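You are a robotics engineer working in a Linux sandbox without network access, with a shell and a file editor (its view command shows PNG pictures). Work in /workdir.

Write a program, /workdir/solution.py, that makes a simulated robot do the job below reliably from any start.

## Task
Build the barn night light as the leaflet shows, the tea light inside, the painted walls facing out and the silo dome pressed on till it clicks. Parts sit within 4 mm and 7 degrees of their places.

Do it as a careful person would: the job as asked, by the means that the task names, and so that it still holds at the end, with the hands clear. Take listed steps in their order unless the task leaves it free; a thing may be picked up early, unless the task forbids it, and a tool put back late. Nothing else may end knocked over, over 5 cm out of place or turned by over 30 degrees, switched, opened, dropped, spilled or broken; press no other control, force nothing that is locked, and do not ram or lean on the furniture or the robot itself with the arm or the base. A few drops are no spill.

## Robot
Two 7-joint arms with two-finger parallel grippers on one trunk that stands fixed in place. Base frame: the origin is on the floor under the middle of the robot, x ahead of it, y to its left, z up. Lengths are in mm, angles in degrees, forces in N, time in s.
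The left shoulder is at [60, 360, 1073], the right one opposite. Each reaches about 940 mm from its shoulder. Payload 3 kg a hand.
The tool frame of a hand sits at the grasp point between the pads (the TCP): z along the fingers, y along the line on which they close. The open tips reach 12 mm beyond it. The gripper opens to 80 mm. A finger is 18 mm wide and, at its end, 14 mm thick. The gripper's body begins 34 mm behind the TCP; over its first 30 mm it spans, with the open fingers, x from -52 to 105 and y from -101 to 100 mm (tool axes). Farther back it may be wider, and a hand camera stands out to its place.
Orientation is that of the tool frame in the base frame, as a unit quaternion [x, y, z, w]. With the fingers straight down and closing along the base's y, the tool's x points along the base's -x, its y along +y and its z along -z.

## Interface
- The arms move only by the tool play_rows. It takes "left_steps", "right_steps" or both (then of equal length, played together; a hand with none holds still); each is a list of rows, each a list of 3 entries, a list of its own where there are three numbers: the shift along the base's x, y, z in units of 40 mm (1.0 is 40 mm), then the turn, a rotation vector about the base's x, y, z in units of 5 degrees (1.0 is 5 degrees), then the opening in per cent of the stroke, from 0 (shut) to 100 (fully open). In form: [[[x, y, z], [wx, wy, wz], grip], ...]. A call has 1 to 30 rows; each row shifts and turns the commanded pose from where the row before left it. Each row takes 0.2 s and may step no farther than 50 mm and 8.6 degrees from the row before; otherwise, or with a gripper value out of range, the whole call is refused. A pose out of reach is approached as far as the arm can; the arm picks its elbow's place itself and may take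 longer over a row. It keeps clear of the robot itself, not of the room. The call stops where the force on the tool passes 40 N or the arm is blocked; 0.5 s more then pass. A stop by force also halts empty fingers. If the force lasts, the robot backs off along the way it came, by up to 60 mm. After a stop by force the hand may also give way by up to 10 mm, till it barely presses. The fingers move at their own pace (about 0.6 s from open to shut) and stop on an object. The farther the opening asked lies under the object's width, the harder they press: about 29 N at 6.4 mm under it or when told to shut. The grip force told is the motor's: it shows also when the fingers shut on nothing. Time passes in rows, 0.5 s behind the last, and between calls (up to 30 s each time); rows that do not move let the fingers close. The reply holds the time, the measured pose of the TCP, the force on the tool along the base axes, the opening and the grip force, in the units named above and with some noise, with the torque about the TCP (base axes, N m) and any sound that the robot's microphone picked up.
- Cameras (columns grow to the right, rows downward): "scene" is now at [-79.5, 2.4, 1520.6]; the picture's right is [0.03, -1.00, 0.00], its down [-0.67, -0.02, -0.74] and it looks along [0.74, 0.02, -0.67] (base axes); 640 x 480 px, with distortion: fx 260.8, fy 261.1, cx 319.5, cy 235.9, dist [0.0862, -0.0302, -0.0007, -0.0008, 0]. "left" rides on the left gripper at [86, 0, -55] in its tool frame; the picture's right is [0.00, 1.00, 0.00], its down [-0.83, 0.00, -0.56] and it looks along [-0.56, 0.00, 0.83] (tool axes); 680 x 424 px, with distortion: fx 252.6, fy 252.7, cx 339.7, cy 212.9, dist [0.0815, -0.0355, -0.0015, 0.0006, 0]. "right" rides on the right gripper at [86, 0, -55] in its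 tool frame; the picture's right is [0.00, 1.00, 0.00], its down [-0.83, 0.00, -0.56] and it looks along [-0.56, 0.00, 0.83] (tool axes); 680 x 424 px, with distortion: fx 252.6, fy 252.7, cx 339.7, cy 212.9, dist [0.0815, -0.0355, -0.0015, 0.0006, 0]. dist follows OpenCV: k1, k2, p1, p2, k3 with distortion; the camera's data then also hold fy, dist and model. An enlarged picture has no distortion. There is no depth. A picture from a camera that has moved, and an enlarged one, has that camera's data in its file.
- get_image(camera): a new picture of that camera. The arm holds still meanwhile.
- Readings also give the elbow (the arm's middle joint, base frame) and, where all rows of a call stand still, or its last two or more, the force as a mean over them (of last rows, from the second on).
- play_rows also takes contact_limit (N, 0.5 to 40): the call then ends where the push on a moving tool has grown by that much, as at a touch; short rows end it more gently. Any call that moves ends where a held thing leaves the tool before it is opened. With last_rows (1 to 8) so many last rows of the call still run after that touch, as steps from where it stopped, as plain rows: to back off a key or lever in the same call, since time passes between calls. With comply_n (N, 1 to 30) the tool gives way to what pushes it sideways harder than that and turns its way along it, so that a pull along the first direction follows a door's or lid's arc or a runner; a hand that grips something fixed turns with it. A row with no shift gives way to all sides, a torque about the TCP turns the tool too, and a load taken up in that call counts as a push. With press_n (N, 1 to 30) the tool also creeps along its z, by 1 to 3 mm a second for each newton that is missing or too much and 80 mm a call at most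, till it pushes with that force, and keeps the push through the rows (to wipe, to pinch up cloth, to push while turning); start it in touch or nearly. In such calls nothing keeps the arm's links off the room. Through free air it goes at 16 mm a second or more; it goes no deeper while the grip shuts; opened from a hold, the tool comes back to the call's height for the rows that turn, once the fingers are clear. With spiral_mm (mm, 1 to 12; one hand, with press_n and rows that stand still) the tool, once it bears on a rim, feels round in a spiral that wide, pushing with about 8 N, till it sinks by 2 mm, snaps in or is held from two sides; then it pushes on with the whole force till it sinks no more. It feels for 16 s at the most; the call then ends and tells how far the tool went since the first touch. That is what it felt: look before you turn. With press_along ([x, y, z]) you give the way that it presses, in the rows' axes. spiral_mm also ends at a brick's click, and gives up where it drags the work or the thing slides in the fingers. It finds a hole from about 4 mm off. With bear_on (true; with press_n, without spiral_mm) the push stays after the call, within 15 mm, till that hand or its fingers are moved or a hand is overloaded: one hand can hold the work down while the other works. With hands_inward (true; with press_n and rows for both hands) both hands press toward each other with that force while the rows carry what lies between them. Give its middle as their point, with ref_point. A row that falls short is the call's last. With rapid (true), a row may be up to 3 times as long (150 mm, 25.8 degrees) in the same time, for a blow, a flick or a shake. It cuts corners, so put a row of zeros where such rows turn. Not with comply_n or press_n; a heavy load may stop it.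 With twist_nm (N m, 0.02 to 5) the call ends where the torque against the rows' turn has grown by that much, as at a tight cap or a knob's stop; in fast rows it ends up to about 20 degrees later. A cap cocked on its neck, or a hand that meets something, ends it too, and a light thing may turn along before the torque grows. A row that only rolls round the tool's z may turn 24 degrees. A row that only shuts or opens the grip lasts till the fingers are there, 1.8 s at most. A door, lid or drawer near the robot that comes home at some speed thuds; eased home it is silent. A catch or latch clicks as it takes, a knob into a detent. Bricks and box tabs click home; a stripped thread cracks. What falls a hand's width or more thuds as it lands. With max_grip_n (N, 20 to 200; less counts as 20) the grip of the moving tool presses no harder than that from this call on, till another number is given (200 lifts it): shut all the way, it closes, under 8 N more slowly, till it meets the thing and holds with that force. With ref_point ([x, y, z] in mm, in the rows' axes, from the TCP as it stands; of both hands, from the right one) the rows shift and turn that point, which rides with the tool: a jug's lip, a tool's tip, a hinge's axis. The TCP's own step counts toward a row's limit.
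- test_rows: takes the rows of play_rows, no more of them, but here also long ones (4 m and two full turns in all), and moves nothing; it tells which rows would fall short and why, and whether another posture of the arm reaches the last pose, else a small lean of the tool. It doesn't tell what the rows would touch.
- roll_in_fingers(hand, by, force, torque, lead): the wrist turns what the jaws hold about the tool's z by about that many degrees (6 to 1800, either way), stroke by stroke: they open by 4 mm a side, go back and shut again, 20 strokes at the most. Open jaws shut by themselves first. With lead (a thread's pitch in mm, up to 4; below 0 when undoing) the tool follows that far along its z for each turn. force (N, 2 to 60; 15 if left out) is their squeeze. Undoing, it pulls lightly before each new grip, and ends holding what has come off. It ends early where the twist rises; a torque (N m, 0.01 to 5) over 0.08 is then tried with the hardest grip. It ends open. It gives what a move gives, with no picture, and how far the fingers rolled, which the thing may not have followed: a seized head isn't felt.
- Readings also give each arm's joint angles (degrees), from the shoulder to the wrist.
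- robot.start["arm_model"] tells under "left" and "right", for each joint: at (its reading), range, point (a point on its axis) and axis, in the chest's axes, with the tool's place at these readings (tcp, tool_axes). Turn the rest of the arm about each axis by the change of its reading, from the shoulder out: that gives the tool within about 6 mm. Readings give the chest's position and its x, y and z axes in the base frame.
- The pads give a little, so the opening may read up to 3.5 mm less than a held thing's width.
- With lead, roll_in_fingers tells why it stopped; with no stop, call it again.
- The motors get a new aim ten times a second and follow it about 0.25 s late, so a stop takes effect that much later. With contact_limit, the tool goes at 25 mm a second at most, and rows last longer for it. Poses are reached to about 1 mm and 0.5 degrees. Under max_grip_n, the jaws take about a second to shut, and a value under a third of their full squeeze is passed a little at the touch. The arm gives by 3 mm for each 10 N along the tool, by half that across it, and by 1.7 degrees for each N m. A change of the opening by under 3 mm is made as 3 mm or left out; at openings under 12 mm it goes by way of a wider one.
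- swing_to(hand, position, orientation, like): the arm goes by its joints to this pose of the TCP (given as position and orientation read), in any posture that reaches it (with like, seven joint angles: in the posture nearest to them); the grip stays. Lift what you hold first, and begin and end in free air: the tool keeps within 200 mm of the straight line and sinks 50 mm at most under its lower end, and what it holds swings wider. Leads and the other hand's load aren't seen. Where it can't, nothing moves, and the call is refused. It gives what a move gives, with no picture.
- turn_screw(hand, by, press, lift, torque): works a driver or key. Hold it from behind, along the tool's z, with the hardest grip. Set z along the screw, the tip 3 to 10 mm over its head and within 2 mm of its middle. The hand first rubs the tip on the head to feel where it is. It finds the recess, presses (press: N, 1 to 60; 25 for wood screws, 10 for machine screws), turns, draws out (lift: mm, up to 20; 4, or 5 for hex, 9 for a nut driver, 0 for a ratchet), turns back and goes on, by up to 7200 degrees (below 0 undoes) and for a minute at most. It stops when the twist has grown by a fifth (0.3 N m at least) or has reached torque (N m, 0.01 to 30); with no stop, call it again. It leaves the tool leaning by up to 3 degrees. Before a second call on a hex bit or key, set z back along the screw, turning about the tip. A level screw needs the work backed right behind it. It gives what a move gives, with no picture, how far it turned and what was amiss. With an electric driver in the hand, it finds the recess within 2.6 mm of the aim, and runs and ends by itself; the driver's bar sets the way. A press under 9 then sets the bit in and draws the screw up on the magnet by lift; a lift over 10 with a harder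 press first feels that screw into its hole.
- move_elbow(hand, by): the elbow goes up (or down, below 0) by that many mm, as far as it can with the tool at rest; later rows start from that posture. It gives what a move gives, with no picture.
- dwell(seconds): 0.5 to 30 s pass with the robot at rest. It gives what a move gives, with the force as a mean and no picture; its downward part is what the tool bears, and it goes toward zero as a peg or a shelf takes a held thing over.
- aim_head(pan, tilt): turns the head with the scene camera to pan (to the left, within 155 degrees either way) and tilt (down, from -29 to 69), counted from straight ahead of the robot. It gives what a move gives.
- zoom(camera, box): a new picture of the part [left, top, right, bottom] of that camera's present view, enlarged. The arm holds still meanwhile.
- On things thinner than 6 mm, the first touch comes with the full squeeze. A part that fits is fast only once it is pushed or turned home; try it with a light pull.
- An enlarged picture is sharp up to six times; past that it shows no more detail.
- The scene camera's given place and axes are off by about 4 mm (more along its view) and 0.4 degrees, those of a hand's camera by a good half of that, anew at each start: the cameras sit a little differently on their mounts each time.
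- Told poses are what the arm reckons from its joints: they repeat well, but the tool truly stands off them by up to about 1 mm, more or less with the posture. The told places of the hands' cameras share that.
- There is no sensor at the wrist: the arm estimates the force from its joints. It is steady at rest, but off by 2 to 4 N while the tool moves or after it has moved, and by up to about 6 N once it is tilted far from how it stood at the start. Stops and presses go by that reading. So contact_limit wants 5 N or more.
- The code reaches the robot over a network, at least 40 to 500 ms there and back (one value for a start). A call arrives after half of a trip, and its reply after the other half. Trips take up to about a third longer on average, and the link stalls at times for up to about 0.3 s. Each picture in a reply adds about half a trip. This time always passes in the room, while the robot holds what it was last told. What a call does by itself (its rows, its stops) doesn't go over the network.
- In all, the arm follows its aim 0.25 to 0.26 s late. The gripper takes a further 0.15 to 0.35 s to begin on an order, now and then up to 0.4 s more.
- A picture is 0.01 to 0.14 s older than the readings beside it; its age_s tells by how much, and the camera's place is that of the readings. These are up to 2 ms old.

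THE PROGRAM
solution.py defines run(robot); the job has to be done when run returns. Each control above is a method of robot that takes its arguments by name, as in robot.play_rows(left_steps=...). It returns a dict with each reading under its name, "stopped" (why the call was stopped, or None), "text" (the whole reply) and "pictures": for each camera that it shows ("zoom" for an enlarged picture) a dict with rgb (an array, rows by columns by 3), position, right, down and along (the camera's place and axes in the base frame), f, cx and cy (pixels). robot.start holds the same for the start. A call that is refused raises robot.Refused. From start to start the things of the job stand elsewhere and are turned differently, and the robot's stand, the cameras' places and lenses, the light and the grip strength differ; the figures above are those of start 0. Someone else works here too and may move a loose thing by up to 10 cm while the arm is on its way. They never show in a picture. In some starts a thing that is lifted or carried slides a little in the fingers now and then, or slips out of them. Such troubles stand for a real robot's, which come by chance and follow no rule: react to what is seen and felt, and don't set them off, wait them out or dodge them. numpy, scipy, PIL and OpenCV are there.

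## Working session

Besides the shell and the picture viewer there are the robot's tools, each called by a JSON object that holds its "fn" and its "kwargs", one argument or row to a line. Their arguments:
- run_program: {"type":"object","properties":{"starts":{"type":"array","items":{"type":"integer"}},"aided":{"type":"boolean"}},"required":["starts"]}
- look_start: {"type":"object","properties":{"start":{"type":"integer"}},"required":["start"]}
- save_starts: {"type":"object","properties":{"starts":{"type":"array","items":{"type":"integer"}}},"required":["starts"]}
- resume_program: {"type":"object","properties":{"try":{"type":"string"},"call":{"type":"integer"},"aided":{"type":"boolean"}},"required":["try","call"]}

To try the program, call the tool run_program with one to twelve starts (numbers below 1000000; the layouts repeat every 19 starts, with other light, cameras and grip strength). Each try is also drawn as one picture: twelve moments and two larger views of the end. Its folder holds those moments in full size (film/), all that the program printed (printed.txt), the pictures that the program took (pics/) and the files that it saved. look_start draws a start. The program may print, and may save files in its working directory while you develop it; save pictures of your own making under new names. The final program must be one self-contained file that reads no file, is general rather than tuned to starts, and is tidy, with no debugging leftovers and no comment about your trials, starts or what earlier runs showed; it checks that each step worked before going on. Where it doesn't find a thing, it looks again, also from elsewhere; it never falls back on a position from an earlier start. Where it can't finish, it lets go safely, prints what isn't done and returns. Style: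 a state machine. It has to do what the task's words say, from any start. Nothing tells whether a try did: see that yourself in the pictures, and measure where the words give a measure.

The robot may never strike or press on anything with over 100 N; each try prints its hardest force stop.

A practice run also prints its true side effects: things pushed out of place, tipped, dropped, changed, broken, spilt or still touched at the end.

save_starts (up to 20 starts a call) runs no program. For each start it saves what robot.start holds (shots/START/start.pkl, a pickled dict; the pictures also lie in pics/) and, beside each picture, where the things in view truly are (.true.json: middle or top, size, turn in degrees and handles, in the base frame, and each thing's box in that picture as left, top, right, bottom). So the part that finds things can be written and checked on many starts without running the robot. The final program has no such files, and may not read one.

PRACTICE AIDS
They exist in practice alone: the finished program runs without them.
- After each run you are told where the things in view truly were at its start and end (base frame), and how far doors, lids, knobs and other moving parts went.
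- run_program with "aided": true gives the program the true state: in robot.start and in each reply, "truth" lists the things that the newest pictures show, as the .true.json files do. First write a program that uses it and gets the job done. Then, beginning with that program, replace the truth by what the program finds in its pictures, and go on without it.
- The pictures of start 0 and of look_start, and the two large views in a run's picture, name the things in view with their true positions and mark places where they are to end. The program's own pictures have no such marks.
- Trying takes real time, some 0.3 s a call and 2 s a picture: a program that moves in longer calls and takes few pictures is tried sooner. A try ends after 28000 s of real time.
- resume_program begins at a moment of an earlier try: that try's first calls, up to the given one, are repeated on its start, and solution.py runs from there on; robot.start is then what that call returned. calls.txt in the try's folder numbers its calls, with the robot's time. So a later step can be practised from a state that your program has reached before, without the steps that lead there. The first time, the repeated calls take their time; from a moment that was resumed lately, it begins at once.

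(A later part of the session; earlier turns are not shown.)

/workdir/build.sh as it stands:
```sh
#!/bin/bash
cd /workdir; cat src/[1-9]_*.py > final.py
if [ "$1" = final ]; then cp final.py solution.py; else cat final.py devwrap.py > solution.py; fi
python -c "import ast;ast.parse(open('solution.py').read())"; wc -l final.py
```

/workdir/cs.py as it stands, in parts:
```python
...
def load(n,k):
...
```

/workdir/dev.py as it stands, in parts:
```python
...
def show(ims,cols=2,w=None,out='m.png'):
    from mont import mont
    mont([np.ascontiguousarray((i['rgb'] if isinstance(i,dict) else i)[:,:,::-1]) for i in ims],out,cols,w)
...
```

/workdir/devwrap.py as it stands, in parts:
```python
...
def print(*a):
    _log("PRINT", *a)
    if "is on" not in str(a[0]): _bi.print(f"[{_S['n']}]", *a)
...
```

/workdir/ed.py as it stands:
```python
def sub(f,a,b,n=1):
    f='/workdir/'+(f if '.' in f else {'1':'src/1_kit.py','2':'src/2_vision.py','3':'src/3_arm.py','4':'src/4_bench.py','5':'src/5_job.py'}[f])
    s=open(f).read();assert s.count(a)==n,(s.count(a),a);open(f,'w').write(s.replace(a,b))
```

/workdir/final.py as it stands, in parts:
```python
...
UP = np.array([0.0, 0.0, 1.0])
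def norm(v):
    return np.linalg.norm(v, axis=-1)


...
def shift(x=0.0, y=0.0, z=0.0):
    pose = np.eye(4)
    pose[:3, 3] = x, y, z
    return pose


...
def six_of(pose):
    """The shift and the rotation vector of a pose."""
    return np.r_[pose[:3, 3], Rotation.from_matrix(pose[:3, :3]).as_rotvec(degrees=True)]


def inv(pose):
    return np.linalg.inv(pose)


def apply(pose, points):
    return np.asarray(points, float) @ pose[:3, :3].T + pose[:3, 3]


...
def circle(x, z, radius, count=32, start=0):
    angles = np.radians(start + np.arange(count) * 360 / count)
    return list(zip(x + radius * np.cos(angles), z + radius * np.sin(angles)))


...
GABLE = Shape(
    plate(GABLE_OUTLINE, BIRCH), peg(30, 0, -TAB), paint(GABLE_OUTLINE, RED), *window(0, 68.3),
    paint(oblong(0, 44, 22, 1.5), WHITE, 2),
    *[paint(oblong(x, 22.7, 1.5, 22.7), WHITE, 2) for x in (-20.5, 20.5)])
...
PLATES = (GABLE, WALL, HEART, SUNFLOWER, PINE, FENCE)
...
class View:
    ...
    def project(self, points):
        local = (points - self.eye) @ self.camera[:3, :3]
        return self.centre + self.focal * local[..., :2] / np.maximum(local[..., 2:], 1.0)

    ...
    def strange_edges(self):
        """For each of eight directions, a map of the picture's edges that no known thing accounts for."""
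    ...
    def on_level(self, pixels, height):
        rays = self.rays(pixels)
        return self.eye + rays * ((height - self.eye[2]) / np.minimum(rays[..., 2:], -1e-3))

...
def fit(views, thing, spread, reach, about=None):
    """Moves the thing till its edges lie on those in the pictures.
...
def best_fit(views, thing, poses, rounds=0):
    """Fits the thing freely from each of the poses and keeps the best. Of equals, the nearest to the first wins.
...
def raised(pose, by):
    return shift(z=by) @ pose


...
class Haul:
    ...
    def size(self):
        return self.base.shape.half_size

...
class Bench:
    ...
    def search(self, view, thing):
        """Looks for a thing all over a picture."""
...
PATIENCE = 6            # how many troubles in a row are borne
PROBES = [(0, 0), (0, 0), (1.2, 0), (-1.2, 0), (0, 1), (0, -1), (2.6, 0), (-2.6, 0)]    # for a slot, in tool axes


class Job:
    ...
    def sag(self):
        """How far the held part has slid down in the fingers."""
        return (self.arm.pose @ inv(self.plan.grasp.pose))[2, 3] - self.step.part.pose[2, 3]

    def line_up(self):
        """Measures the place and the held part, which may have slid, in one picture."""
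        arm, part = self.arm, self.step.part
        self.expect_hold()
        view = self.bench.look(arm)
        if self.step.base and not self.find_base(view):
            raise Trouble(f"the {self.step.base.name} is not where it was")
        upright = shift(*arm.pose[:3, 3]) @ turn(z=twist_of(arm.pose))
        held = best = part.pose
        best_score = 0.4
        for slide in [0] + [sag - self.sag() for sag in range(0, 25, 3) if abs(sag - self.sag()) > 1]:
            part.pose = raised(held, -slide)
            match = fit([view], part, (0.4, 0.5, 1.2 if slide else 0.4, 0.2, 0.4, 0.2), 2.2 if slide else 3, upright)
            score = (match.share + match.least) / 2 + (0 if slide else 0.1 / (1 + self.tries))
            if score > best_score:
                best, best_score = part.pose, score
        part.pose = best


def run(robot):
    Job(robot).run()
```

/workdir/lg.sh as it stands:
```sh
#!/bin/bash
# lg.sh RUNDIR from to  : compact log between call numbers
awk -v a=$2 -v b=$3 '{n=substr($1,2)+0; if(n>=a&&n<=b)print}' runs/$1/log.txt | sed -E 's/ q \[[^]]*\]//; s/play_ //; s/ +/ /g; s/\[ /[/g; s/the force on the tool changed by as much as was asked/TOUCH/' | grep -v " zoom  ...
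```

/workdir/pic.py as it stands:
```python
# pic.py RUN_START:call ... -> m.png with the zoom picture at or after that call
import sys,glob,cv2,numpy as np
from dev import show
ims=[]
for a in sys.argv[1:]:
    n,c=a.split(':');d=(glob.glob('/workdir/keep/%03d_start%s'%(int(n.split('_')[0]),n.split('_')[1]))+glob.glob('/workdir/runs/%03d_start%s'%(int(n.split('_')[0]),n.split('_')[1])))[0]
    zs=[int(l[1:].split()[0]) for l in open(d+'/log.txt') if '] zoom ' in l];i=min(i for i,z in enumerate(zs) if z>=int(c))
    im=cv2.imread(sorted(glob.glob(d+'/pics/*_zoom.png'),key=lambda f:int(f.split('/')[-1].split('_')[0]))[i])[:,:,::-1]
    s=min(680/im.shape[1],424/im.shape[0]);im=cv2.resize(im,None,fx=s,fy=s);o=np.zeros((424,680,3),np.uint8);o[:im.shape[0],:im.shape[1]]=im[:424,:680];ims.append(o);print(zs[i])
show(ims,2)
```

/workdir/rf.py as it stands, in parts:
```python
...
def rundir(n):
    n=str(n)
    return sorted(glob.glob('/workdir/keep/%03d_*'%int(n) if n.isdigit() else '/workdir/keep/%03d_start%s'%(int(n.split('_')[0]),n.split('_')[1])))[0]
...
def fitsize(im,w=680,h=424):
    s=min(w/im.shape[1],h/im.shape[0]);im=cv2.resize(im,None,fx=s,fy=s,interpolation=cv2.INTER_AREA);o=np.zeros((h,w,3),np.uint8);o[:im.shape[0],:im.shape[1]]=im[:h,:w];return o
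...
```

```bash
cd /workdir; export OMP_NUM_THREADS=1; python - <<'E'
import pickle,numpy as np
np.set_printoptions(suppress=True,precision=1,linewidth=200)
res=pickle.load(open('data/tu.pkl','rb'))
for n,k,pic,name,R,tr in res:
    old=max(((v[0]+(0.1 if not z else 0),z) for (x,z),v in R.items() if not x));o=R[0,old[1]]
    od=o[2][:3] if old[0]>.4 else np.zeros(3)
    new=max(((v[0],x,z) for (x,z),v in R.items() if x));w=R[new[1:]]
    bad=tr is not None and (abs((od-tr)[0])>2.2 or abs((od-tr)[2])>2.5)
    if (w[0]>old[0] and np.linalg.norm(w[2][:3]-od)>1) or bad:
        print(n,pic,name,'old %.2f/%d'%(o[0],o[1]),od,'new %.2f/%d'%(w[0],w[1]),w[2][:3],'true',tr)
E
```

```text
26_33 164 back gable old 0.81/331 [ 0.2 -0.1  0.2] new 0.82/326 [ 4.4 -0.  -1.6] true [ 0.3  0.3 -0.1]
26_33 489 left pine old 0.56/65 [ 0.1 -0.1 -5.4] new 0.69/84 [ 1.6 -0.1  0.4] true [0.7 0.  1.5]
26_34 132 back gable old 0.38/257 [ 0.2 -0.1  0.2] new 0.60/252 [-1.8 -0.2  1.2] true [ 0.4 -0.8  0.4]
26_34 175 right wall old 0.78/195 [-0.  -0.2  0. ] new 0.91/194 [-1.1 -0.2  0.7] true [-1.3 -0.3  0.8]
26_34 426 right pine old 0.64/58 [-0.1 -0.2 -0.2] new 0.88/47 [ 3.3 -0.2 -2.2] true [-0.1 -0.5 -0.3]
26_34 446 left pine old 0.67/67 [-0.  -0.1 -0.1] new 0.93/65 [ 2.1 -0.1 -0.9] true [-0.3 -0.3 -0.5]
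26_35 292 heart old 0.30/45 [0. 0. 0.] new 0.42/43 [-2.  -0.   1.2] true [-1.1  0.6  0.5]
26_35 467 right pine old 0.51/51 [ 0.2 -0.1  0.1] new 0.66/52 [ 2.3 -0.  -0.5] true [-0.   1.2  0.7]
26_35 507 left fence old 0.50/75 [ 0.1 -0.1  0.2] new 0.64/74 [ 2.1 -0.   0.1] true [-0.8  0.5  0. ]
26_36 137 lower white ring old 0.39/60 [0. 0. 0.] new 0.43/60 [-2.1  0.6  0.3] true [-1.  -0.8 -0.2]
26_36 190 left wall old 0.65/221 [-0.   0.5  0.2] new 0.76/225 [-1.   0.5  0.7] true [-0.2 -0.9  0.6]
26_37 122 front gable old 0.44/320 [ 0.4  0.4 -0.1] new 0.56/323 [ 4.9  0.1 -6.4] true [ 0.6  0.6 -0.3]
26_37 417 right sunflower old 0.67/70 [-0.1  0.3 -0. ] new 0.77/70 [-1.3  0.3  0.9] true [-0.2 -0.1  0.3]
26_37 437 right pine old 0.65/62 [0.1 0.4 0.1] new 0.81/57 [ 2.6  0.4 -1.1] true [1.  0.6 0.2]
26_37 457 left pine old 0.67/66 [0.1 0.3 0.2] new 0.91/63 [ 3.2  0.2 -1.5] true [ 0.1  0.2 -0. ]
26_38 168 left wall old 0.78/213 [-0.2  0.7  0. ] new 0.96/213 [-1.   0.7  0.6] true [-1.1 -0.7 -0.1]
26_39 74 front gable old 0.34/257 [ 0.3 -0.   0. ] new 0.63/258 [ 3.3 -0.1  0.6] true [ 0.9 -0.7  0.6]
26_39 115 cupola old 0.87/182 [ 0.3  0.4 -4. ] new 0.87/182 [-0.5  0.3 -3.3] true [-0.1 -0.9 -3.7]
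26_39 174 left wall old 0.78/212 [ 0.  -0.   0.3] new 0.91/208 [-0.9 -0.   1.1] true [ 0.2 -0.6 -0.1]
26_39 310 heart old 0.35/40 [0. 0. 0.] new 0.50/36 [ 1.9 -0.  -0.4] true [ 0.3 -0.2  0.4]
26_39 598 right pine old 0.56/53 [ 0.2 -0.2  0.1] new 0.66/51 [ 5.7 -0.1 -2.5] true [ 0.3 -0.4  1. ]
26_39 682 left pine old 0.68/65 [-0.  -0.2 -0.2] new 0.91/64 [ 3.  -0.2 -1.8] true [ 0.4 -0.1 -1. ]
26_39 702 left fence old 0.47/75 [ 0.1 -0.2  0.2] new 0.65/74 [ 1.8 -0.1  0.4] true [ 0.6  0.  -0. ]
26_40 326 heart old 0.35/50 [0.3 0.2 0.3] new 0.53/48 [ 2.1  0.1 -0.2] true [-0.4  0.1  0.4]
26_40 518 left pine old 0.66/64 [ 0.   0.2 -2.8] new 0.92/64 [ 2.6  0.1 -0.3] true [-0.4 -0.7 -0.1]
26_41 190 right wall old 0.73/188 [-0.1 -0.1  0. ] new 0.83/189 [-0.8 -0.1  0.7] true [-0.6  0.3 -0.8]
26_41 455 left pine old 0.67/70 [ 0.1 -0.   0. ] new 0.92/72 [ 2.9  0.1 -1.5] true [ 0.1 -0.5 -0.9]
26_41 475 left fence old 0.53/66 [ 0.  -0.1  0.2] new 0.75/70 [ 1.1 -0.   0.1] true [-0.7 -0.3 -0.8]
26_42 430 right pine old 0.53/66 [-0.1  0.3 -0.2] new 0.83/57 [ 3.1  0.3 -2.3] true [-0.8  0.8 -0.2]
26_43 451 left pine old 0.66/65 [ 0.   0.1 -2.5] new 0.73/67 [ 2.4  0.  -0.2] true [ 0.3 -0.2  0.2]
26_43 471 left fence old 0.57/99 [-0.2  0.1  0.1] new 0.70/99 [ 1.3  0.  -0.2] true [-0.9 -0.3  0.8]
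26_44 453 left pine old 0.55/66 [0.1 0.2 0.1] new 0.78/64 [ 2.3  0.1 -0.6] true [-0.3 -0.7  0. ]
27_36 137 upper white ring old 0.25/65 [0. 0. 0.] new 0.37/63 [-1.6  0.6  0. ] true [-1.  -0.7 -0.1]
27_36 469 right pine old 0.53/64 [0.1 0.4 0.1] new 0.83/55 [ 6.   0.5 -2.9] true [1.4 0.8 0.2]
27_36 489 left pine old 0.71/61 [0.1 0.3 0.1] new 0.91/64 [ 2.9  0.3 -0.1] true [1.4 0.7 1.2]
27_38 259 heart old 0.28/56 [0. 0. 0.] new 0.49/26 [ 6.   0.2 -0.2] true [0.6 0.3 0.6]
27_38 363 dome old 0.79/70 [-0.   0.2  0.8] new 0.94/69 [-0.9  0.4  1.4] true None
27_38 429 right pine old 0.32/65 [0.1 0.4 0.1] new 0.71/57 [ 2.7  0.4 -0.5] true [1.  0.5 1. ]
27_40 454 right pine old 0.76/55 [ 0.2  0.2 -5. ] new 0.78/55 [ 2.6  0.2 -6.5] true [ 0.3 -0.5 -5.4]
27_40 475 left pine old 0.60/64 [-0.   0.2 -2.7] new 0.86/65 [2.1 0.1 0. ] true [-1.2 -0.6  0.6]
27_45 462 left pine old 0.68/68 [-0.   0.1  0.1] new 0.90/70 [-2.5  0.1  0.7] true [-1.2  0.3 -0.3]
27_45 482 left fence old 0.39/105 [0.2 0.1 0.3] new 0.56/103 [1.3 0.1 0.2] true [-0.2 -0.4  1.8]
27_47 476 right pine old 0.55/56 [0.1 0.2 0. ] new 0.88/49 [ 5.3  0.1 -3.2] true [ 0.1 -0.5 -0.2]
27_48 218 left wall old 0.63/216 [-0.1  0.4  0.2] new 0.74/217 [-0.9  0.4  0.9] true [-0.6 -0.6 -0.8]
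27_49 176 back gable old 0.40/325 [-0.2  0.7 -0.1] new 0.54/256 [  4.2   1.3 -20. ] true [-1.   0.3  0.6]
27_49 196 left wall old 0.73/209 [-0.2  0.9 -0.9] new 0.88/207 [-1.5  0.9  0. ] true [-1.1  0.6 -0. ]
27_49 298 heart old 0.38/54 [0.1 0.7 0.1] new 0.50/48 [ 3.7  0.6 -2.3] true [-0.1 -0.3  1.8]
27_49 491 left pine old 0.57/59 [-0.   0.5 -3.2] new 0.92/60 [ 2.9  0.6 -0.5] true [ 0.4 -0.2  0.7]
27_50 517 left pine old 0.60/63 [-0.  -0.2 -2.9] new 0.91/64 [ 2.3 -0.3 -0.7] true [-0.6 -1.   0.5]
27_50 537 left fence old 0.47/77 [-0.2 -0.1 -3.6] new 0.53/81 [ 1.1 -0.1 -0.1] true [ 0.  -0.7  0.6]
27_51 153 left wall old 0.75/223 [-0.2  0.3 -0. ] new 0.86/226 [-1.1  0.3  0.5] true [-0.8 -1.4  0.3]
27_51 426 right pine old 0.60/56 [0.1 0.3 0.1] new 0.88/48 [ 5.3  0.1 -3. ] true [ 0.2 -0.6  0.5]
27_51 446 left pine old 0.68/64 [0.1 0.2 0.1] new 0.92/66 [2.1 0.1 0.3] true [ 0.5 -0.7  1.3]
27_52 476 left pine old 0.69/65 [ 0.  -0.1 -0.1] new 0.92/63 [ 2.9 -0.  -1.6] true [-0.1  0.3  0.9]
27_53 447 left sunflower old 0.54/89 [0.3 0.1 0.2] new 0.77/90 [ 1.8  0.1 -0.4] true [-0.3 -0.4 -0. ]
27_53 477 right sunflower old 0.56/70 [0.2 0.1 0.2] new 0.67/70 [ 1.6  0.1 -0. ] true [0.1 0.1 0.8]
27_53 517 left pine old 0.44/65 [0.1 0.1 0.1] new 0.84/68 [-1.4  0.2  1. ] true [-0.6 -0.   0.8]
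30_78 276 heart old 0.25/44 [0. 0. 0.] new 0.49/47 [ 2.5  0.2 -0.4] true [ 0.6 -0.7  0.7]
30_78 452 right pine old 0.60/48 [ 0.   0.3 -0. ] new 0.86/46 [ 5.7  0.3 -2.4] true [ 1.  -0.   0.4]
30_79 458 left pine old 0.59/63 [-0.   0.3 -3.1] new 0.85/63 [ 2.8  0.3 -0.3] true [ 0.1 -0.4  0.1]
30_80 495 left pine old 0.87/64 [-0.1 -0.2 -2.1] new 0.94/68 [-2.1 -0.1 -0.8] true [-1.7  0.1 -1.8]
30_81 467 left pine old 0.58/64 [-0.1  0.5 -3.3] new 0.91/63 [ 3.4  0.5 -1.4] true [0.6 0.7 0.7]
30_82 39 tea light old 0.60/124 [-0.2 -0.1 -0.1] new 0.61/119 [ 0.2 -0.1 -0.3] true [-2.5  0.  -0.3]
30_82 162 left wall old 0.91/212 [ 0. -0. -0.] new 0.93/210 [-0.9  0.   0.7] true [-1.4  0.3  0.7]
30_83 425 left wall old 0.67/216 [-0.1  1.   0.1] new 0.82/220 [-1.3  1.   1. ] true [ 0.1 -1.1  0. ]
30_83 788 dome old 0.46/67 [-0.  -0.1 -2.8] new 0.92/72 [-7.   0.1  0.1] true None
30_83 831 dome old 0.36/79 [-0.   0.1  0. ] new 0.97/87 [-6.7  0.2  2.8] true None
30_83 854 dome old 0.42/67 [ 0.  -0.2 -1.8] new 0.92/73 [-6.5  0.1  1. ] true None
30_83 897 dome old 0.37/83 [-0.   0.1  0. ] new 0.96/86 [-6.   0.3  2.5] true None
30_83 920 dome old 0.39/67 [-0.4 -0.2 -0.9] new 0.97/76 [-5.2  0.1  0.6] true None
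30_83 963 dome old 0.38/82 [-0.   0.2  0. ] new 0.96/88 [-4.6  0.3  1.8] true None
30_83 1094 left pine old 0.55/51 [ 0.1  0.9 -5.4] new 0.87/56 [ 2.6  0.9 -0.3] true [0.5 0.4 0.9]
30_84 75 front gable old 0.49/330 [0.3 0.4 0.1] new 0.62/258 [ 3.8  0.3 -1.5] true [-0.4  0.2 -0.1]
30_84 191 left wall old 0.59/215 [-0.1  0.5  0.1] new 0.73/218 [-1.1  0.5  1.1] true [-0.4 -0.3  0. ]
30_84 488 left pine old 0.67/68 [0.1 0.3 0.2] new 0.78/69 [-2.2  0.4  0.3] true [-0.4  0.5 -0.1]
30_85 154 left wall old 0.74/215 [-0.1  0.1  0.2] new 0.93/217 [-1.3  0.1  1.1] true [-0.9 -0.5  0.7]
30_85 183 right wall old 0.75/193 [-0.1 -0.1 -0. ] new 0.88/199 [-1.  -0.   0.6] true [-0.7 -0.1  0.3]
30_86 171 left wall old 0.53/219 [-0.1  0.6  0.2] new 0.70/222 [-1.2  0.5  1. ] true [-0.  -0.1  0.1]
30_86 475 left pine old 0.67/64 [0.1 0.4 0.2] new 0.91/64 [ 2.1  0.4 -0.5] true [-0.2  0.6  1.1]
30_87 179 left wall old 0.83/216 [-0.1  0.7 -0.5] new 0.90/223 [-1.4  0.6  1.2] true [-0.4 -0.7  0.5]
30_87 282 heart old 0.47/60 [0.2 0.5 0.2] new 0.59/34 [ 6.   0.3 -0.1] true [ 0.1 -0.7  0.9]
30_87 474 left pine old 0.49/65 [ 0.   0.5 -0. ] new 0.67/62 [ 3.3  0.4 -2.3] true [-0.3 -0.3  1.4]
30_88 480 left pine old 0.61/64 [0.1 0.3 0.1] new 0.91/64 [ 2.2  0.3 -0.9] true [0.1 0.1 0.1]
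30_89 419 right pine old 0.66/52 [0.1 0.1 0.1] new 0.93/54 [ 2.9  0.1 -0.8] true [ 0.6 -0.4  0.5]
```

```bash
cd /workdir; export OMP_NUM_THREADS=1; python - <<'E'
import pickle,numpy as np,re,rf
np.set_printoptions(suppress=True,precision=1,linewidth=200)
res=pickle.load(open('data/tu.pkl','rb'))
for n,k,pic,name,R,tr in res:
    if name!='dome': continue
    L=[l for l in open(rf.rundir(n)+'/log.txt') if pic-6<int(l[1:].split()[0])<pic and ' o ' in l] if 1 else []
    og=[re.search(r' o (\S+) g (\S+)',l).groups() for l in L]
    w=max(R.values(),key=lambda v:v[0])
    print(n,pic,'%.2f'%w[0],w[2][:3],og[0][1],[o for o,g in og])
E
grep -h "SAG\|left the tool" keep/030_start83/log.txt | grep -v "SAG 2\.\|SAG 1\.\|play_" | cut -c1-60; sed -n 240,256p src/1_kit.py
```

```text
26_33 402 0.96 [0.2 0.4 1.5] 42.8 ['47.5', '47.5', '47.5', '47.5', '47.1']
26_34 360 0.97 [-0.3 -0.2  0.7] 33.1 ['47.9', '47.9', '47.9', '47.9', '47.9']
26_35 396 0.99 [-0.7  0.5  1.4] 29.6 ['47.7', '47.7', '47.7', '47.7', '47.7']
26_37 368 0.97 [-0.3  0.2  1. ] 28.1 ['47.9', '47.9', '47.9', '47.9', '47.9']
26_39 414 0.99 [-0.1  0.4  0.6] 28.4 ['48.2', '48.2', '48.2', '48.2', '48.2']
26_40 430 0.93 [-0.6  0.2  0.7] 31.9 ['47.6', '47.6', '47.6', '47.6', '47.6']
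26_41 365 0.92 [-0.7  0.1  1.1] 32.6 ['47.1', '47.1', '47.1', '47.1', '47.1']
26_42 363 0.95 [-0.8  0.7  1.5] 27.2 ['47.6', '47.6', '47.6', '47.6', '47.6']
26_43 354 0.87 [-0.5  0.3  0.7] 43.2 ['47.0', '47.0', '47.0', '47.0', '47.0']
26_44 357 0.97 [ 0.1 -0.1  0.8] 27.8 ['48.0', '48.0', '48.0', '48.0', '48.0']
27_36 404 0.94 [0.3 0.3 0.2] 32.1 ['48.2', '48.2', '48.2', '48.2', '48.2']
27_38 363 0.94 [-0.9  0.4  1.4] 37.8 ['47.1', '47.1', '47.1', '47.1', '47.1']
27_40 381 0.96 [-0.5  0.2  0.4] 31.5 ['47.6', '47.6', '47.6', '47.6', '47.6']
27_45 376 0.96 [0.1 0.  0.6] 36.3 ['47.3', '47.3', '47.3', '47.3', '47.3']
27_47 411 0.99 [-0.8  0.3  0.8] 32.5 ['47.5', '47.5', '47.5', '47.5', '47.5']
27_48 414 0.88 [0.3 0.3 0.4] 27.3 ['48.0', '48.0', '48.0', '48.0', '48.0']
27_49 403 0.96 [0.3 0.2 0.9] 41.7 ['47.0', '47.0', '47.0', '47.0', '47.0']
27_50 429 0.89 [1.3 0.1 1. ] 29.9 ['47.2', '47.2', '47.2', '47.1', '47.1']
27_51 357 0.96 [-0.9  0.2  0.9] 44.1 ['46.9', '46.9', '46.9', '46.9', '46.9']
27_52 385 0.96 [-0.1  0.1  0.1] 27.9 ['47.8', '47.8', '47.8', '47.8', '47.8']
27_53 420 0.97 [-0.1  0.1  0.7] 29.9 ['48.0', '48.0', '48.0', '48.0', '48.0']
30_78 379 0.95 [-0.2  0.1  1. ] 43.7 ['47.1', '47.1', '47.1', '47.1', '47.1']
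30_79 369 0.90 [-0.4  0.4  0.8] 32.3 ['47.0', '47.0', '47.0', '47.0', '47.0']
30_80 386 0.98 [0.7 0.1 0.5] 35.0 ['47.4', '47.4', '47.4', '47.4', '47.4']
30_81 381 0.98 [-0.7  0.4  1.1] 42.8 ['46.8', '46.8', '46.8', '46.8', '46.8']
30_82 360 0.97 [-0.7  0.   1.1] 27.9 ['47.9', '47.9', '47.9', '47.9', '47.9']
30_83 788 0.92 [-7.   0.1  0.1] 43.5 ['47.3', '47.3', '47.0', '46.8', '46.8']
30_83 831 0.97 [-6.7  0.2  2.8] 41.9 ['46.8', '46.8', '46.8', '46.8', '46.8']
30_83 854 0.92 [-6.5  0.1  1. ] 44.2 ['46.8', '46.8', '46.8', '46.8', '46.8']
30_83 897 0.96 [-6.   0.3  2.5] 43.9 ['46.8', '46.8', '46.8', '46.8', '46.8']
30_83 920 0.97 [-5.2  0.1  0.6] 44.6 ['46.9', '46.9', '46.9', '46.9', '46.8']
30_83 963 0.96 [-4.6  0.3  1.8] 43.0 ['46.8', '46.8', '46.8', '46.8', '46.8']
30_83 986 0.94 [-0.8  0.2  1.4] 44.3 ['46.8', '46.8', '46.8', '46.8', '46.8']
30_84 399 0.98 [0.  0.3 0.8] 27.2 ['48.0', '48.0', '48.0', '48.0', '48.0']
30_85 372 0.99 [0.1 0.1 0.6] 28.9 ['47.6', '47.6', '47.6', '47.6', '47.6']
30_86 376 0.83 [-0.   0.4  0.2] 42.4 ['47.9', '47.9', '47.9', '47.9', '47.9']
30_87 386 0.96 [0.2 0.3 0.6] 34.0 ['47.1', '47.1', '47.1', '47.1', '47.1']
30_88 388 0.91 [-0.4  0.2  1. ] 30.7 ['47.0', '47.0', '47.0', '47.0', '47.0']
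30_89 348 0.98 [0.1 0.2 0.5] 32.2 ['47.1', '47.1', '47.1', '47.1', '47.1']
[142 294] PRINT Trouble: stopped in row 6 (left hand): the h
[464 1620] PRINT Trouble: stopped in row 3 (left hand): the 
[487 1687] PRINT Trouble: stopped in row 13 (left hand): the
[592 1989] PRINT Trouble: stopped in row 6 (right hand): the
[736 2279] PRINT Trouble: stopped in row 5 (right hand): the
[1041 2863]   SAG 15.3
[1046 2871]   SAG 15.2
[1051 2880]   SAG 15.2
[1055 2889]   SAG 15.2
      ([(52.5, 0), (57.7, 0), (35.5, 39.6), (32.5, 36)], [(32.5, 36), (35.5, 39.6), (0, 55), (0, 50)])])
CUPOLA = Shape(
    box(17, 17, (24, 28), SLATE), box(14, 14, (0, 24), WHITE), box(5.2, 4.2, (-0.03, 28.03), BLACK),
    *[box(8, 14.1, (z - 1, z + 1), SLATE) for z in (8, 12, 16)])
TEA_LIGHT = Shape(lathe([(17.9, 0), (17.9, 17)], WHITE),
                  lathe([(2.7, 17), (4.5, 23), (0.8, 35)], YELLOW, count=16))
WHITE_RING, RED_RING = (Shape(lathe([(22, 0), (23, 1), (23, 29), (22, 30)], colour),
                              lathe([(5.5, -0.03), (5.5, 30.03)], np.multiply(colour, 0.4), count=16))
                        for colour in (WHITE, RED))
DOME = Shape(lathe([(24.5, 0)] + [(24.5 * np.cos(a), 11 + 17.1 * np.sin(a))
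                                for a in np.radians([0, 15, 30, 45, 60, 75, 88])], SLATE),
             lathe([(5.2, -0.03), (5.2, 10)], np.multiply(SLATE, 0.3), count=16))
ROUND = (TEA_LIGHT, WHITE_RING, RED_RING, DOME)
PLATES = (GABLE, WALL, HEART, SUNFLOWER, PINE, FENCE)

PALM = Shape(
    plate(mirrored((22, -34), (31, -42), (31, -104)), WHITE, (-101, 101)),
```

```bash
cd /workdir; export OMP_NUM_THREADS=1; python - <<'E'
from ed import sub
sub('5','''        best_score = 0.4
        for slide in [0] + [sag - self.sag() for sag in range(0, 25, 3) if abs(sag - self.sag()) > 1]:
            part.pose = raised(held, -slide)
            match = fit([view], part, (0.4, 0.5, 1.2 if slide else 0.4, 0.2, 0.4, 0.2), 2.2 if slide else 3, upright)
            score = (match.share + match.least) / 2 + (0 if slide else 0.1 / (1 + self.tries))
            if score > best_score:
                best, best_score = part.pose, score
        part.pose = best
''','''        best_score = 0.4
        drops = [0] + [sag - self.sag() for sag in range(0, 25, 3) if abs(sag - self.sag()) > 1]
        asides = (0,) if part.shape in PLATES else (0, -3, 3, -6, 6)    # a plate shows only its edge
        for aside, drop in itertools.product(asides, drops):
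            part.pose, slid = shift(*aside * upright[:3, 0] - drop * UP) @ held, aside or drop
            spread = (1.2 if aside else 0.4, 0.5, 1.2 if slid else 0.4, 0.2, 0.4, 0.2)
            match = fit([view], part, spread, 2.2 if slid else 3, upright)
            score = (match.share + match.least) / 2 + (-0.1 if aside else 0 if drop else 0.1) / (1 + self.tries)
            if score > best_score:
                best, best_score = part.pose, score
            if best_score > 0.95:
                break
        part.pose = best
''')
sub('5','''PROBES = [(0, 0), (0, 0), (1.2, 0), (-1.2, 0), (0, 1), (0, -1), (2.6, 0), (-2.6, 0)]    # for a slot, in tool axes
''','''PROBES = [(0, 0), (0, 0), (1.2, 0), (-1.2, 0), (0, 1), (0, -1),     # for a slot, in the tool's axes
          (2.6, 0), (-2.6, 0), (4.8, 0), (-4.8, 0), (7, 0), (-7, 0)]
''')
E
./lg.sh 030_start83 140 300 200 | grep "best#\|PRINT\|== \|route\|SLIDE" | awk '!/best#.*False 0.[0-4]/ || c++<2' | head -40;  ./lg.sh 030_start83 436 446 150 
```

```text
[141 292] == carry back gable
[142 294] PRINT Trouble: stopped in row 6 (left hand): the held thing left the tool; the commanded pose is now the measured one
[142 294] == recover back gable
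[144 297] == survey back gable
[148 304] == seek back gable
[154 317] best#140 back gable False 0.04/1040 @ [839.66 352.86 929.65] tilt 0 [([777.0, 247.0, 791.0], 108), ([616.0, 56.0, 806.0], 0)] off 
[162 351] best#152 back gable False 0.08/899 @ [839.66 352.86 929.65] tilt 0 [([777.0, 247.0, 791.0], 108), ([616.0, 56.0, 806.0], 0)] off 
[169 386] best#164 back gable True 0.57/294 @ [920.43 634.13 784.33] tilt 111 [([777.0, 247.0, 791.0], 108), ([616.0, 56.0, 806.0], 0)] off 
[214 656] best#236 back gable True 0.60/338 @ [989.35 -168.01 804.07] tilt 67 [([777.0, 247.0, 791.0], 108), ([616.0, 56.0, 806.0], 0)] off 
[236 762] best#272 back gable True 0.68/288 @ [988.38 -155.1 812.46] tilt 10 [([777.0, 247.0, 791.0], 108), ([616.0, 56.0, 806.0], 0)] off 
[264 899] PRINT Trouble: cannot find the back gable
[264 899] == recover back gable
[264 899] == survey back gable
[268 924] == seek back gable
[290 1017] best#364 back gable True 0.71/279 @ [988.92 -155.83 813.82] tilt 9 [([777.0, 247.0, 791.0], 108), ([616.0, 56.0, 806.0], 0)] off 
[436 1552] move_ l 0 -> [649.2, 124.4, 907.1] F [0.6, 0.6, -0.1] o 18.2 g 0.1 left hand out of reach, approached as far as the arm can: row 1
[437 1554] l 9 [77.7 119.9 -1.6] -> [726.7, 243.8, 905.3] F [-0.3, -0.5, 0.5] o 21.1 g 0.0 
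[438 1556] l 5 [0.1 0. -30.3] -> [726.6, 244.1, 875.0] F [0.2, -0.2, 1.0] o 21.1 g 0.0 
[439 1556] fit#513 rack 0.75/390/0.72 [1.86 -0.2 -0.4 0. 0. 0.06] @ [725.55 309.64 757.6 ] -100.8 
[440 1558] l 7 [8.6 -1.4 -42.7] -> [735.4, 242.4, 831.7] F [0.0, 0.5, 0.4] o 21.1 g 0.1 
[441 1560] l 6 [2.1 -0.3 -12.8] 9.0 -> [738.6, 241.9, 821.8] F [-0.1, 0.6, 5.0] o 21.3 g 0.6 
[442 1562] l 6 [-0.4 0.2 -6.5] 9.0 -> [738.0, 241.6, 821.1] F [0.3, -0.4, -0.2] o 21.1 g 0.2 stopped in row 6 (left hand): TOUCH; the commanded pose n
[442 1562] PRINT Trouble: the fingers met something at the right wall
[442 1562] == recover right wall
[442 1562] == survey right wall
[443 1564] l 6 [0. 0. 84.7] -> [737.7, 242.0, 906.0] F [-0.2, -0.1, -1.0] o 21.1 g 0.0 
[444 1565] move_ l 0 -> [737.6, 241.7, 905.7] F [-0.9, -0.3, -0.7] o 21.1 g 0.2 left hand out of reach, approached as far as the arm can: row 1
[445 1569] l 18 [-307.8 278.3 144.2] -> [429.7, 520.4, 1050.8] F [1.0, 0.6, 0.2] o 21.1 g 0.0 
[446 1570] swing l 0 -> [430.0, 519.9, 1049.6] F [-0.1, 0.8, -0.5] o 21.1 g 0.1 
```

```bash
cd /workdir; export OMP_NUM_THREADS=1; ./lg.sh 030_start83 148 165 170 | grep -v "fit#"; ./lg.sh 030_start83 300 640 200 | grep "best#.*True\|PRINT\|route\|SLIDE" | head -40; python pic.py 30_83:150 30_83:152 30_83:154 30_83:439
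```

```text
[148 304] == seek back gable
[149 308] l 17 [365.5 -206.9 -60.1] -> [795.2, 313.5, 989.6] F [-0.1, -0.3, 0.6] o 79.9 g 0.0 
[151 313] l 19 [2.9 85. 0.1] -> [799.1, 398.7, 990.3] F [-0.2, -0.7, 0.6] o 79.9 g 0.1 
[153 317] l 15 [61.9 -12. -0.1] -> [860.1, 386.4, 989.6] F [-0.4, 0.6, 0.9] o 79.9 g 0.0 
[154 317] best#140 back gable False 0.04/1040 @ [839.66 352.86 929.65] tilt 0 [([777.0, 247.0, 791.0], 108), ([616.0, 56.0, 806.0], 0)] off 
[155 335] move_ l 0 -> [860.1, 385.8, 990.5] F [-0.3, 0.2, 0.2] o 79.9 g 0.1 left hand out of reach, approached as far as the arm can: row 1
[156 342] l 30 [-93.5 -125.5 0. ] -> [767.2, 260.8, 990.4] F [2.2, 0.9, 0.4] o 79.9 g 0.1 
[157 343] l 1 [-0.9 -1.1 0. ] -> [765.7, 259.0, 989.9] F [1.4, 0.0, 0.2] o 79.9 g 0.1 
[159 347] l 19 [7.8 86.7 0. ] -> [773.3, 346.1, 990.2] F [-0.1, -0.3, 0.3] o 79.9 g 0.1 
[161 351] l 15 [67.2 -12. 0. ] -> [840.8, 334.8, 990.1] F [-0.1, -0.6, 0.8] o 79.9 g 0.2 
[162 351] best#152 back gable False 0.08/899 @ [839.66 352.86 929.65] tilt 0 [([777.0, 247.0, 791.0], 108), ([616.0, 56.0, 806.0], 0)] off 
[163 376] l 30 [-74.2 124.2 0. ] -> [766.3, 458.5, 990.4] F [1.1, -0.4, -0.1] o 79.9 g 0.0 
[164 377] l 1 [-0.7 1.1 0. ] -> [766.3, 459.4, 989.9] F [1.0, -0.4, 0.8] o 79.9 g 0.1 
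[364 1351] best#472 back gable True 0.87/869 @ [776.93 247.59 791.17] tilt 108 true-err [-0.07 0.59 0.17] -0.8 tilt 108 off 
[372 1387] best#484 back gable True 0.76/1123 @ [777.38 247.89 791.75] tilt 108 true-err [0.38 0.89 0.75] -0.6 tilt 108 off 
[372 1387] route l w60 @[0 4 -12] z[-0. -0.7 0.7] c5.2 > r w8 @[0 0 80] z[0. 0. -1.] c0.0
[382 1424] route l w60 @[0 4 -12] z[-0. -0.7 0.7] c5.2 > r w8 @[0 0 80] z[0. 0. -1.] c0.0
[411 1494] PRINT The back gable is on the board.
[435 1550] PRINT The left wall is on the board.
[442 1562] PRINT Trouble: the fingers met something at the right wall
[455 1585] best#531 right wall True 0.93/1147 @ [747.07 240.71 780.75] tilt 1 true-err [0.07 1.71 0.75] -0.1 tilt 0 off 
[464 1620] PRINT Trouble: stopped in row 3 (left hand): the held thing left the tool; the commanded pose is now the measured one
[477 1644] best#550 right wall True 0.77/1164 @ [746.85 240.11 780.44] tilt 1 true-err [-0.15 1.11 0.44] -0.1 tilt 0 off 
[487 1687] PRINT Trouble: stopped in row 13 (left hand): the held thing left the tool; the commanded pose is now the measured one
[500 1713] best#569 right wall True 0.80/1338 @ [608.48 150.54 767. ] tilt 90 true-err [0.48 0.54 1. ] -0.5 tilt 90 off 
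[507 1752] best#579 right wall True 0.82/1438 @ [608.44 150.68 766.98] tilt 90 true-err [0.44 0.68 0.98] -0.6 tilt 90 off 
[538 1839] best#602 right wall True 0.87/1437 @ [608.31 150.56 767.1 ] tilt 90 true-err [0.31 0.56 1.1 ] -0.6 tilt 90 off 
[538 1839] route l w54 @[-35 -7 27] z[0.7 0.7 -0. ] c5.7 > r w8 @[0 0 55] z[-0. 0. -1.] c0.0
[550 1887] route l w54 @[-35 -7 27] z[0.7 0.7 -0. ] c5.7 > r w8 @[0 0 55] z[-0. 0. -1.] c0.0
[579 1964] PRINT The right wall is on the board.
[592 1989] PRINT Trouble: stopped in row 6 (right hand): the held thing left the tool; the commanded pose is now the measured one
[604 2012] best#639 roof True 0.83/2035 @ [796.7 -317.16 777.56] tilt 0 true-err [-0.3 -0.16 0.56] 0.3 tilt 0 off 
[624 2063] PRINT The roof is on the board.
150
152
154
439
```

View /workdir/m.png

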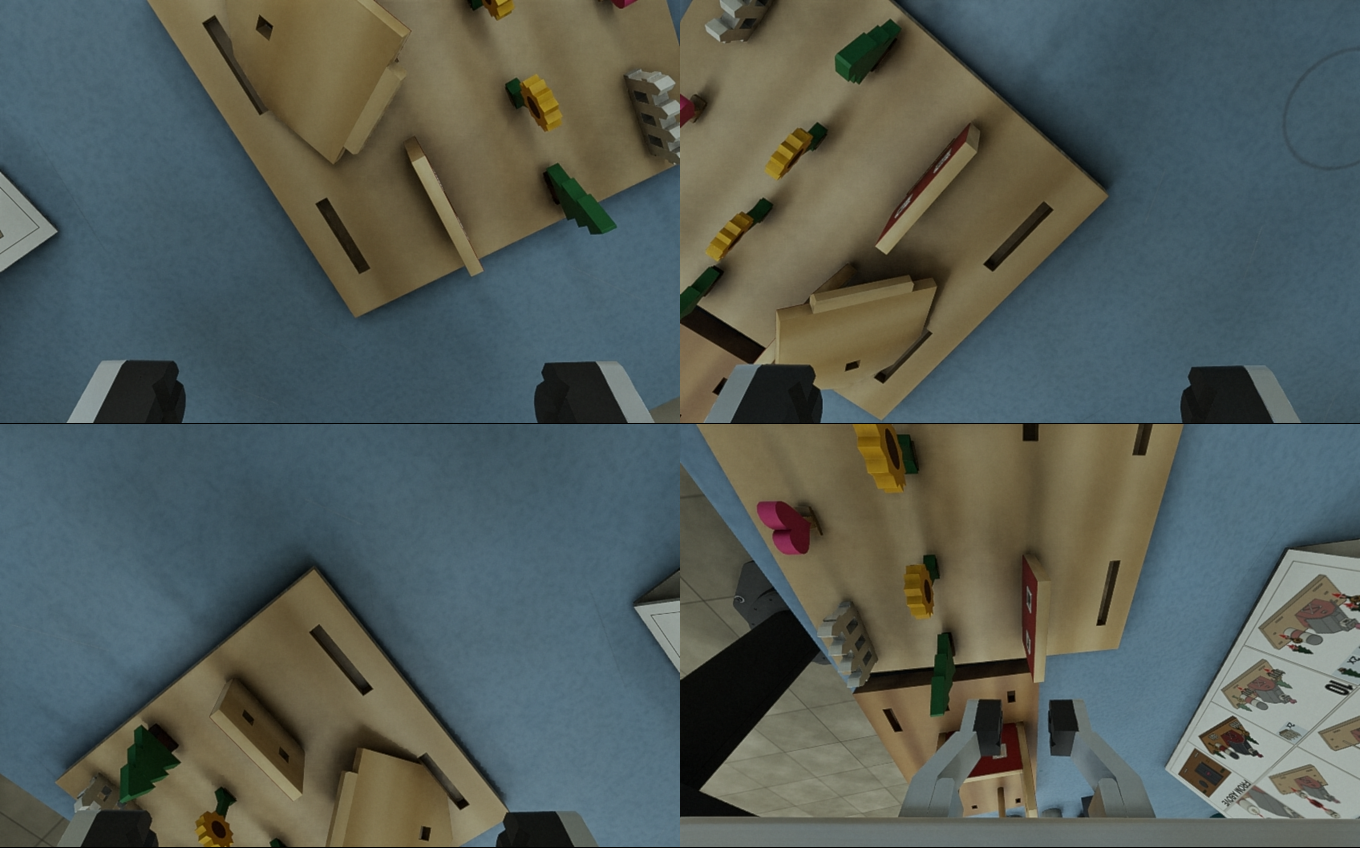

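```bash
cd /workdir; export OMP_NUM_THREADS=1; cat th.py; grep "best#" keep/030_start83/log.txt | head -30 | cut -c1-24 | tr '\n' ' '; sed -n '/^def lookalikes/,$p' src/2_vision.py;  sed -n '/def strange_edges/,/^def fit(/p' src/2_vision.py
```

```text
# locate on the hard cases of hard.py
from cs import *
import multiprocessing as mp
H=pickle.load(open('data/hard.pkl','rb'))
def prep(k):
    n,i,q=H[k];b,V,part,step,rec=load(n,i);it=iter(V*9);part.last_pose=rec['poses'][0]
    b.rest=b.travel=lambda *a,**k:None;b.look=lambda *a:next(it)
    return b,V,part,q,np.mean([v.on_level(v.size[None]/2.,755)[0,:2] for v in V],0)
def one(k):
    b,V,part,q,site=prep(k);t0=time.time()
    if not b.locate(part,site): return f'{k} {H[k][0]} {part.name} not found {time.time()-t0:.0f}s'
    P=part.pose;m=fit(V,part,(.01,)*6,1);part.pose=P
    return f"{k} {H[k][0]} {part.name} {m.share:.2f}/{m.count} err {norm(part.middle()-q['centre']):.1f} tilt {angle(P[:3,2],UP):.0f}/{q['tilt']} {time.time()-t0:.0f}s"
if __name__=='__main__':
    with mp.Pool(2) as P:
        for r in P.imap(one,[int(a) for a in sys.argv[1:]] or [0,1,2,7,8,11,12,15,16,22,23,30,31,32,33],1): print(r,flush=True)
[154 317]   best#140 bac [162 351]   best#152 bac [169 386]   best#164 bac [176 432]   best#176 bac [183 473]   best#188 bac [190 519]   best#200 bac [197 565]   best#212 bac [204 610]   best#224 bac [214 656]   best#236 bac [222 701]   best#248 bac [229 734]   best#260 bac [236 762]   best#272 bac [243 796]   best#284 bac [250 832]   best#296 bac [257 863]   best#308 bac [264 899]   best#320 bac [274 938]   best#340 bac [282 976]   best#352 bac [290 1017]   best#364 ba [297 1052]   best#376 ba [306 1092]   best#388 ba [317 1145]   best#400 ba [324 1173]   best#412 ba [331 1210]   best#424 ba [341 1249]   best#436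 ba [348 1285]   best#448 ba [356 1318]   best#460 ba [364 1351]   best#472 ba [372 1387]   best#484 ba [455 1585]   best#531 ri def lookalikes(shape, pose):
    """Other poses in which the shape would fill much the same room."""
    flips = [turn(*by * axis) for by in (180, -16, 16) for axis in np.eye(3)]
    flips += [turn(z=90), turn(z=-90)] * (shape is CUPOLA)
    return [pose @ shift(*shape.middle) @ flip @ shift(*-shape.middle) for flip in flips]


def camera_of(picture):
    pose = np.eye(4)
    pose[:3] = np.column_stack([picture[key] for key in ("right", "down", "along", "position")])
    return motion(six_of(pose))


    def strange_edges(self):
        """For each of eight directions, a map of the picture's edges that no known thing accounts for."""
        down, right = np.gradient(cv2.GaussianBlur(tones_of(self.rgb), (0, 0), 1.2), axis=(0, 1))
        steepest = np.hypot(norm(down), norm(right)) + 1e-6
        grain = cv2.medianBlur(np.uint8(100 * np.minimum(steepest, 1.2)), 17) / 100
        known = np.zeros(steepest.shape, np.uint8)
        for thing in self.things:
            if thing.known and thing.shape in (BOARD, RACK):
                pixels = self.project(apply(thing.pose, thing.shape.points))
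                known[tuple(pixels[self.shows(pixels)].round().astype(int).T[::-1])] = 1
            elif thing.known and thing.shape is not PALM and (thing.middle() - self.eye) @ self.camera[:3, 2] > 60:
                cv2.fillConvexPoly(known, self.outline(thing.corners()), 1)
        strength = np.clip(2 * (steepest - 2.2 * grain - 0.2), 0, 1) * (1 - cv2.dilate(known, np.ones((7, 7))))
        return np.array([strength * (norm(np.cos(a) * right + np.sin(a) * down) / steepest) ** 8
                         for a in np.arange(8) * np.pi / 8], np.float32)

    def votes(self, maps, thing, shifts):
        """How well the thing's edges lie along those in the maps, for each of these shifts of it."""
        points, tangents = thing.edges_from(self.eye)
        some = np.linspace(0, len(points) - 1, 70).astype(int)
        pixels = self.project(points[some])
        along = self.project(points[some] + tangents[some]) - pixels
        way = np.round(np.arctan2(along[:, 0], -along[:, 1]) * 8 / np.pi).astype(int) % 8
        moved = self.project(thing.middle() + shifts) - self.project(thing.middle())
        column, row = np.clip((pixels + moved[:, None] + 0.5).astype(int), 0, self.size - 1).T
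        return norm(along) @ maps[way[:, None], row, column] / norm(along).sum()

    def balance(self):
        """Scales the colours so that the table looks as it does to the scene camera."""
        pixels = self.project(np.stack(np.meshgrid(*SEARCHED, self.table_height), -1)[:, 20:, 0])
        self.rgb *= self.table_colour / np.median(self.sample(self.rgb, pixels)[self.shows(pixels)], 0)

    def likeness(self, colour):
        """A map of how much each pixel looks like this colour, in light or in shade."""
        smooth = cv2.GaussianBlur(self.rgb, (0, 0), 1.0)
        ratio = np.log((smooth + 10) / (np.float32(colour) + 10))
        light = ratio.mean(2)
        off_hue = norm(ratio - light[..., None]) / (0.16 + 0.3 * np.log(colour).std())
        off_light = np.maximum(abs(light + 0.25) - 0.45, 0) / 0.15
        return np.exp(-0.5 * (off_hue ** 2 + off_light ** 2)).astype(np.float32)

    def on_level(self, pixels, height):
        rays = self.rays(pixels)
        return self.eye + rays * ((height - self.eye[2]) / np.minimum(rays[..., 2:], -1e-3))

    def outline(self, points):
        return cv2.convexHull(self.project(points).round().astype(np.int32))[:, 0]

    def guesses(self, shape, poses, count):
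        """Where on the table the picture has the shape's colour and outline, best first.

        `poses` are the ways in which it may stand, each at x = y = 0.
        """
        alike = self.likeness(shape.colours[0])
        alike *= alike > self.likeness(self.table_colour)
        for thing in self.things:
            if thing.known and thing.carrier is None and thing.shape is not PALM:
                cv2.fillConvexPoly(alike, self.outline((thing.corners() + thing.middle() / 4) * 0.8), 0)
        places = np.stack(np.meshgrid(*SEARCHED, apply(poses[0], shape.middle)[2]), -1)[:, :, 0]
        pixels = self.project(places)
        filled, around = (cv2.GaussianBlur(self.sample(alike, pixels) * self.shows(pixels), (0, 0), shape.radius / k)
                          for k in (12, 5))
        filled -= 0.8 * around
        seeds = np.argwhere((filled == maximum_filter(filled, 7)) & (filled > 0.05))
        found = []
        for seed in sorted(seeds, key=lambda s: -filled[tuple(s)])[:2 * count]:
            for pose in poses:
                pose = shift(*places[tuple(seed)][:2]) @ pose
                outline = self.outline(apply(pose, shape.corners))
                rim = int(np.ptp(outline, axis=0).max() / 12) + 2
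                corner, size = outline.min(0) - rim, np.ptp(outline, axis=0) + 2 * rim + 1
                if (size > 1.5 * self.size).any():
                    continue
                body = cv2.fillConvexPoly(np.zeros(size[::-1], np.float32), outline - corner, 1)
                around = cv2.dilate(body, np.ones((2 * rim + 1,) * 2)) - body
                patch = cv2.warpAffine(alike, np.c_[np.eye(2), size // 2 - corner], 2 * size)
                scores = cv2.matchTemplate(patch, body / body.sum() - around / around.sum(), cv2.TM_CCORR)
                _, score, _, best = cv2.minMaxLoc(scores)
                middle = apply(pose, shape.middle)
                moved = self.on_level(self.project(middle[None]) + best - size // 2, middle[2])[0]
                found.append((score, shift(*(moved - middle)) @ pose))
        return [pose for _, pose in sorted(found, key=lambda f: -f[0])[:count]]


def fit(views, thing, spread, reach, about=None):
```

```bash
cd /workdir; export OMP_NUM_THREADS=1; ./build.sh; cat > tg.py <<'E'
from cs import *
import multiprocessing as mp
b,V,part,step,rec=load('30_83',484);part.astray=True;best_fit(V,part,rec['poses'][:1]);TRUE=part.pose
def prep(i):
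    b,V,part,step,rec=load('30_83',i);part.astray=True
    return b,V,part,np.append(np.mean([v.on_level(v.size[None]/2.,755)[0,:2] for v in V],0),755),rec
def dist(p): return round(norm(apply(p-TRUE,GABLE.middle))),round(norm(six_of(inv(TRUE)@p)[3:]))
def one(i):
    b,V,part,site,rec=prep(i)
    if norm(site[:2]-(777,247))>170: return f'{i} far {site}'
    part.pose=TRUE;m=fit(V,part,(2,2,2,2,2,2),3);part.local=None
    out=f'{i} {site} true {m.share:.2f}/{m.count} '
    P=rec['poses'];out+=str([(k,dist(p)) for k,p in enumerate(P) if dist(p)[0]<35])
    return out
if __name__=='__main__':
    print(six_of(TRUE),TRUE[:3,:3])
    with mp.Pool(2) as P:
        for r in P.imap(one,[140,152,176,188,340,352,376,388,400,412,424,436,448,460,472,484],1): print(r,flush=True)
E
python tg.py
```

```text
2119 final.py
[768.36 289.27 805.42  99.23  43.46 -15.5 ] [[ 0.76  0.61  0.2 ]
 [ 0.35 -0.12 -0.93]
 [-0.55  0.78 -0.31]]
140 [838.59 357.18 755.  ] true 0.72/838 []
152 [799.33 304.19 755.  ] true 0.79/1106 []
176 far [900.08 622.28 755.  ]
188 [619.13 304.07 755.  ] true 0.78/808 []
340 far [ 969.13 -152.09  755.  ]
352 far [ 799.44 -104.29  755.  ]
376 far [ 969.8  -153.18  755.  ]
388 [798.59 104.42 755.  ] true 0.82/678 []
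400 far [ 619.23 -104.2   755.  ]
412 far [ 799.53 -504.22  755.  ]
424 far [ 619.56 -304.12  755.  ]
436 far [619.62 103.97 755.  ]
448 [799.2  304.13 755.  ] true 0.75/1126 []
460 far [ 619.36 -504.21  755.  ]
472 [619.46 303.81 755.  ] true 0.87/867 [(8, (25, 174)), (9, (3, 178)), (10, (4, 106)), (11, (3, 179)), (14, (7, 22)), (17, (18, 150))]
484 [776.85 251.69 755.  ] true 0.78/1207 [(0, (1, 0)), (3, (2, 18)), (5, (5, 180)), (17, (4, 180)), (26, (3, 18))]
```

```bash
cd /workdir; export OMP_NUM_THREADS=1; cat > tg2.py <<'E'
from tg import *
b,V,part,site,rec=prep(152);part.local=None
ims=[]
for v in V:
    e=v.strange_edges().max(0);im=np.clip(v.rgb*1.3,0,255).astype(np.uint8);im2=np.dstack([np.uint8(e*255)]*3).copy()
    for p in rec['poses'][3:]:
        cv2.circle(im2,tuple(v.project(apply(p,GABLE.middle)).astype(int)),4,(255,0,0),1)
    ims+=[fitsize(im),fitsize(im2)]
show(ims,2)
E
python tg2.py
```

```text
(no output)
```

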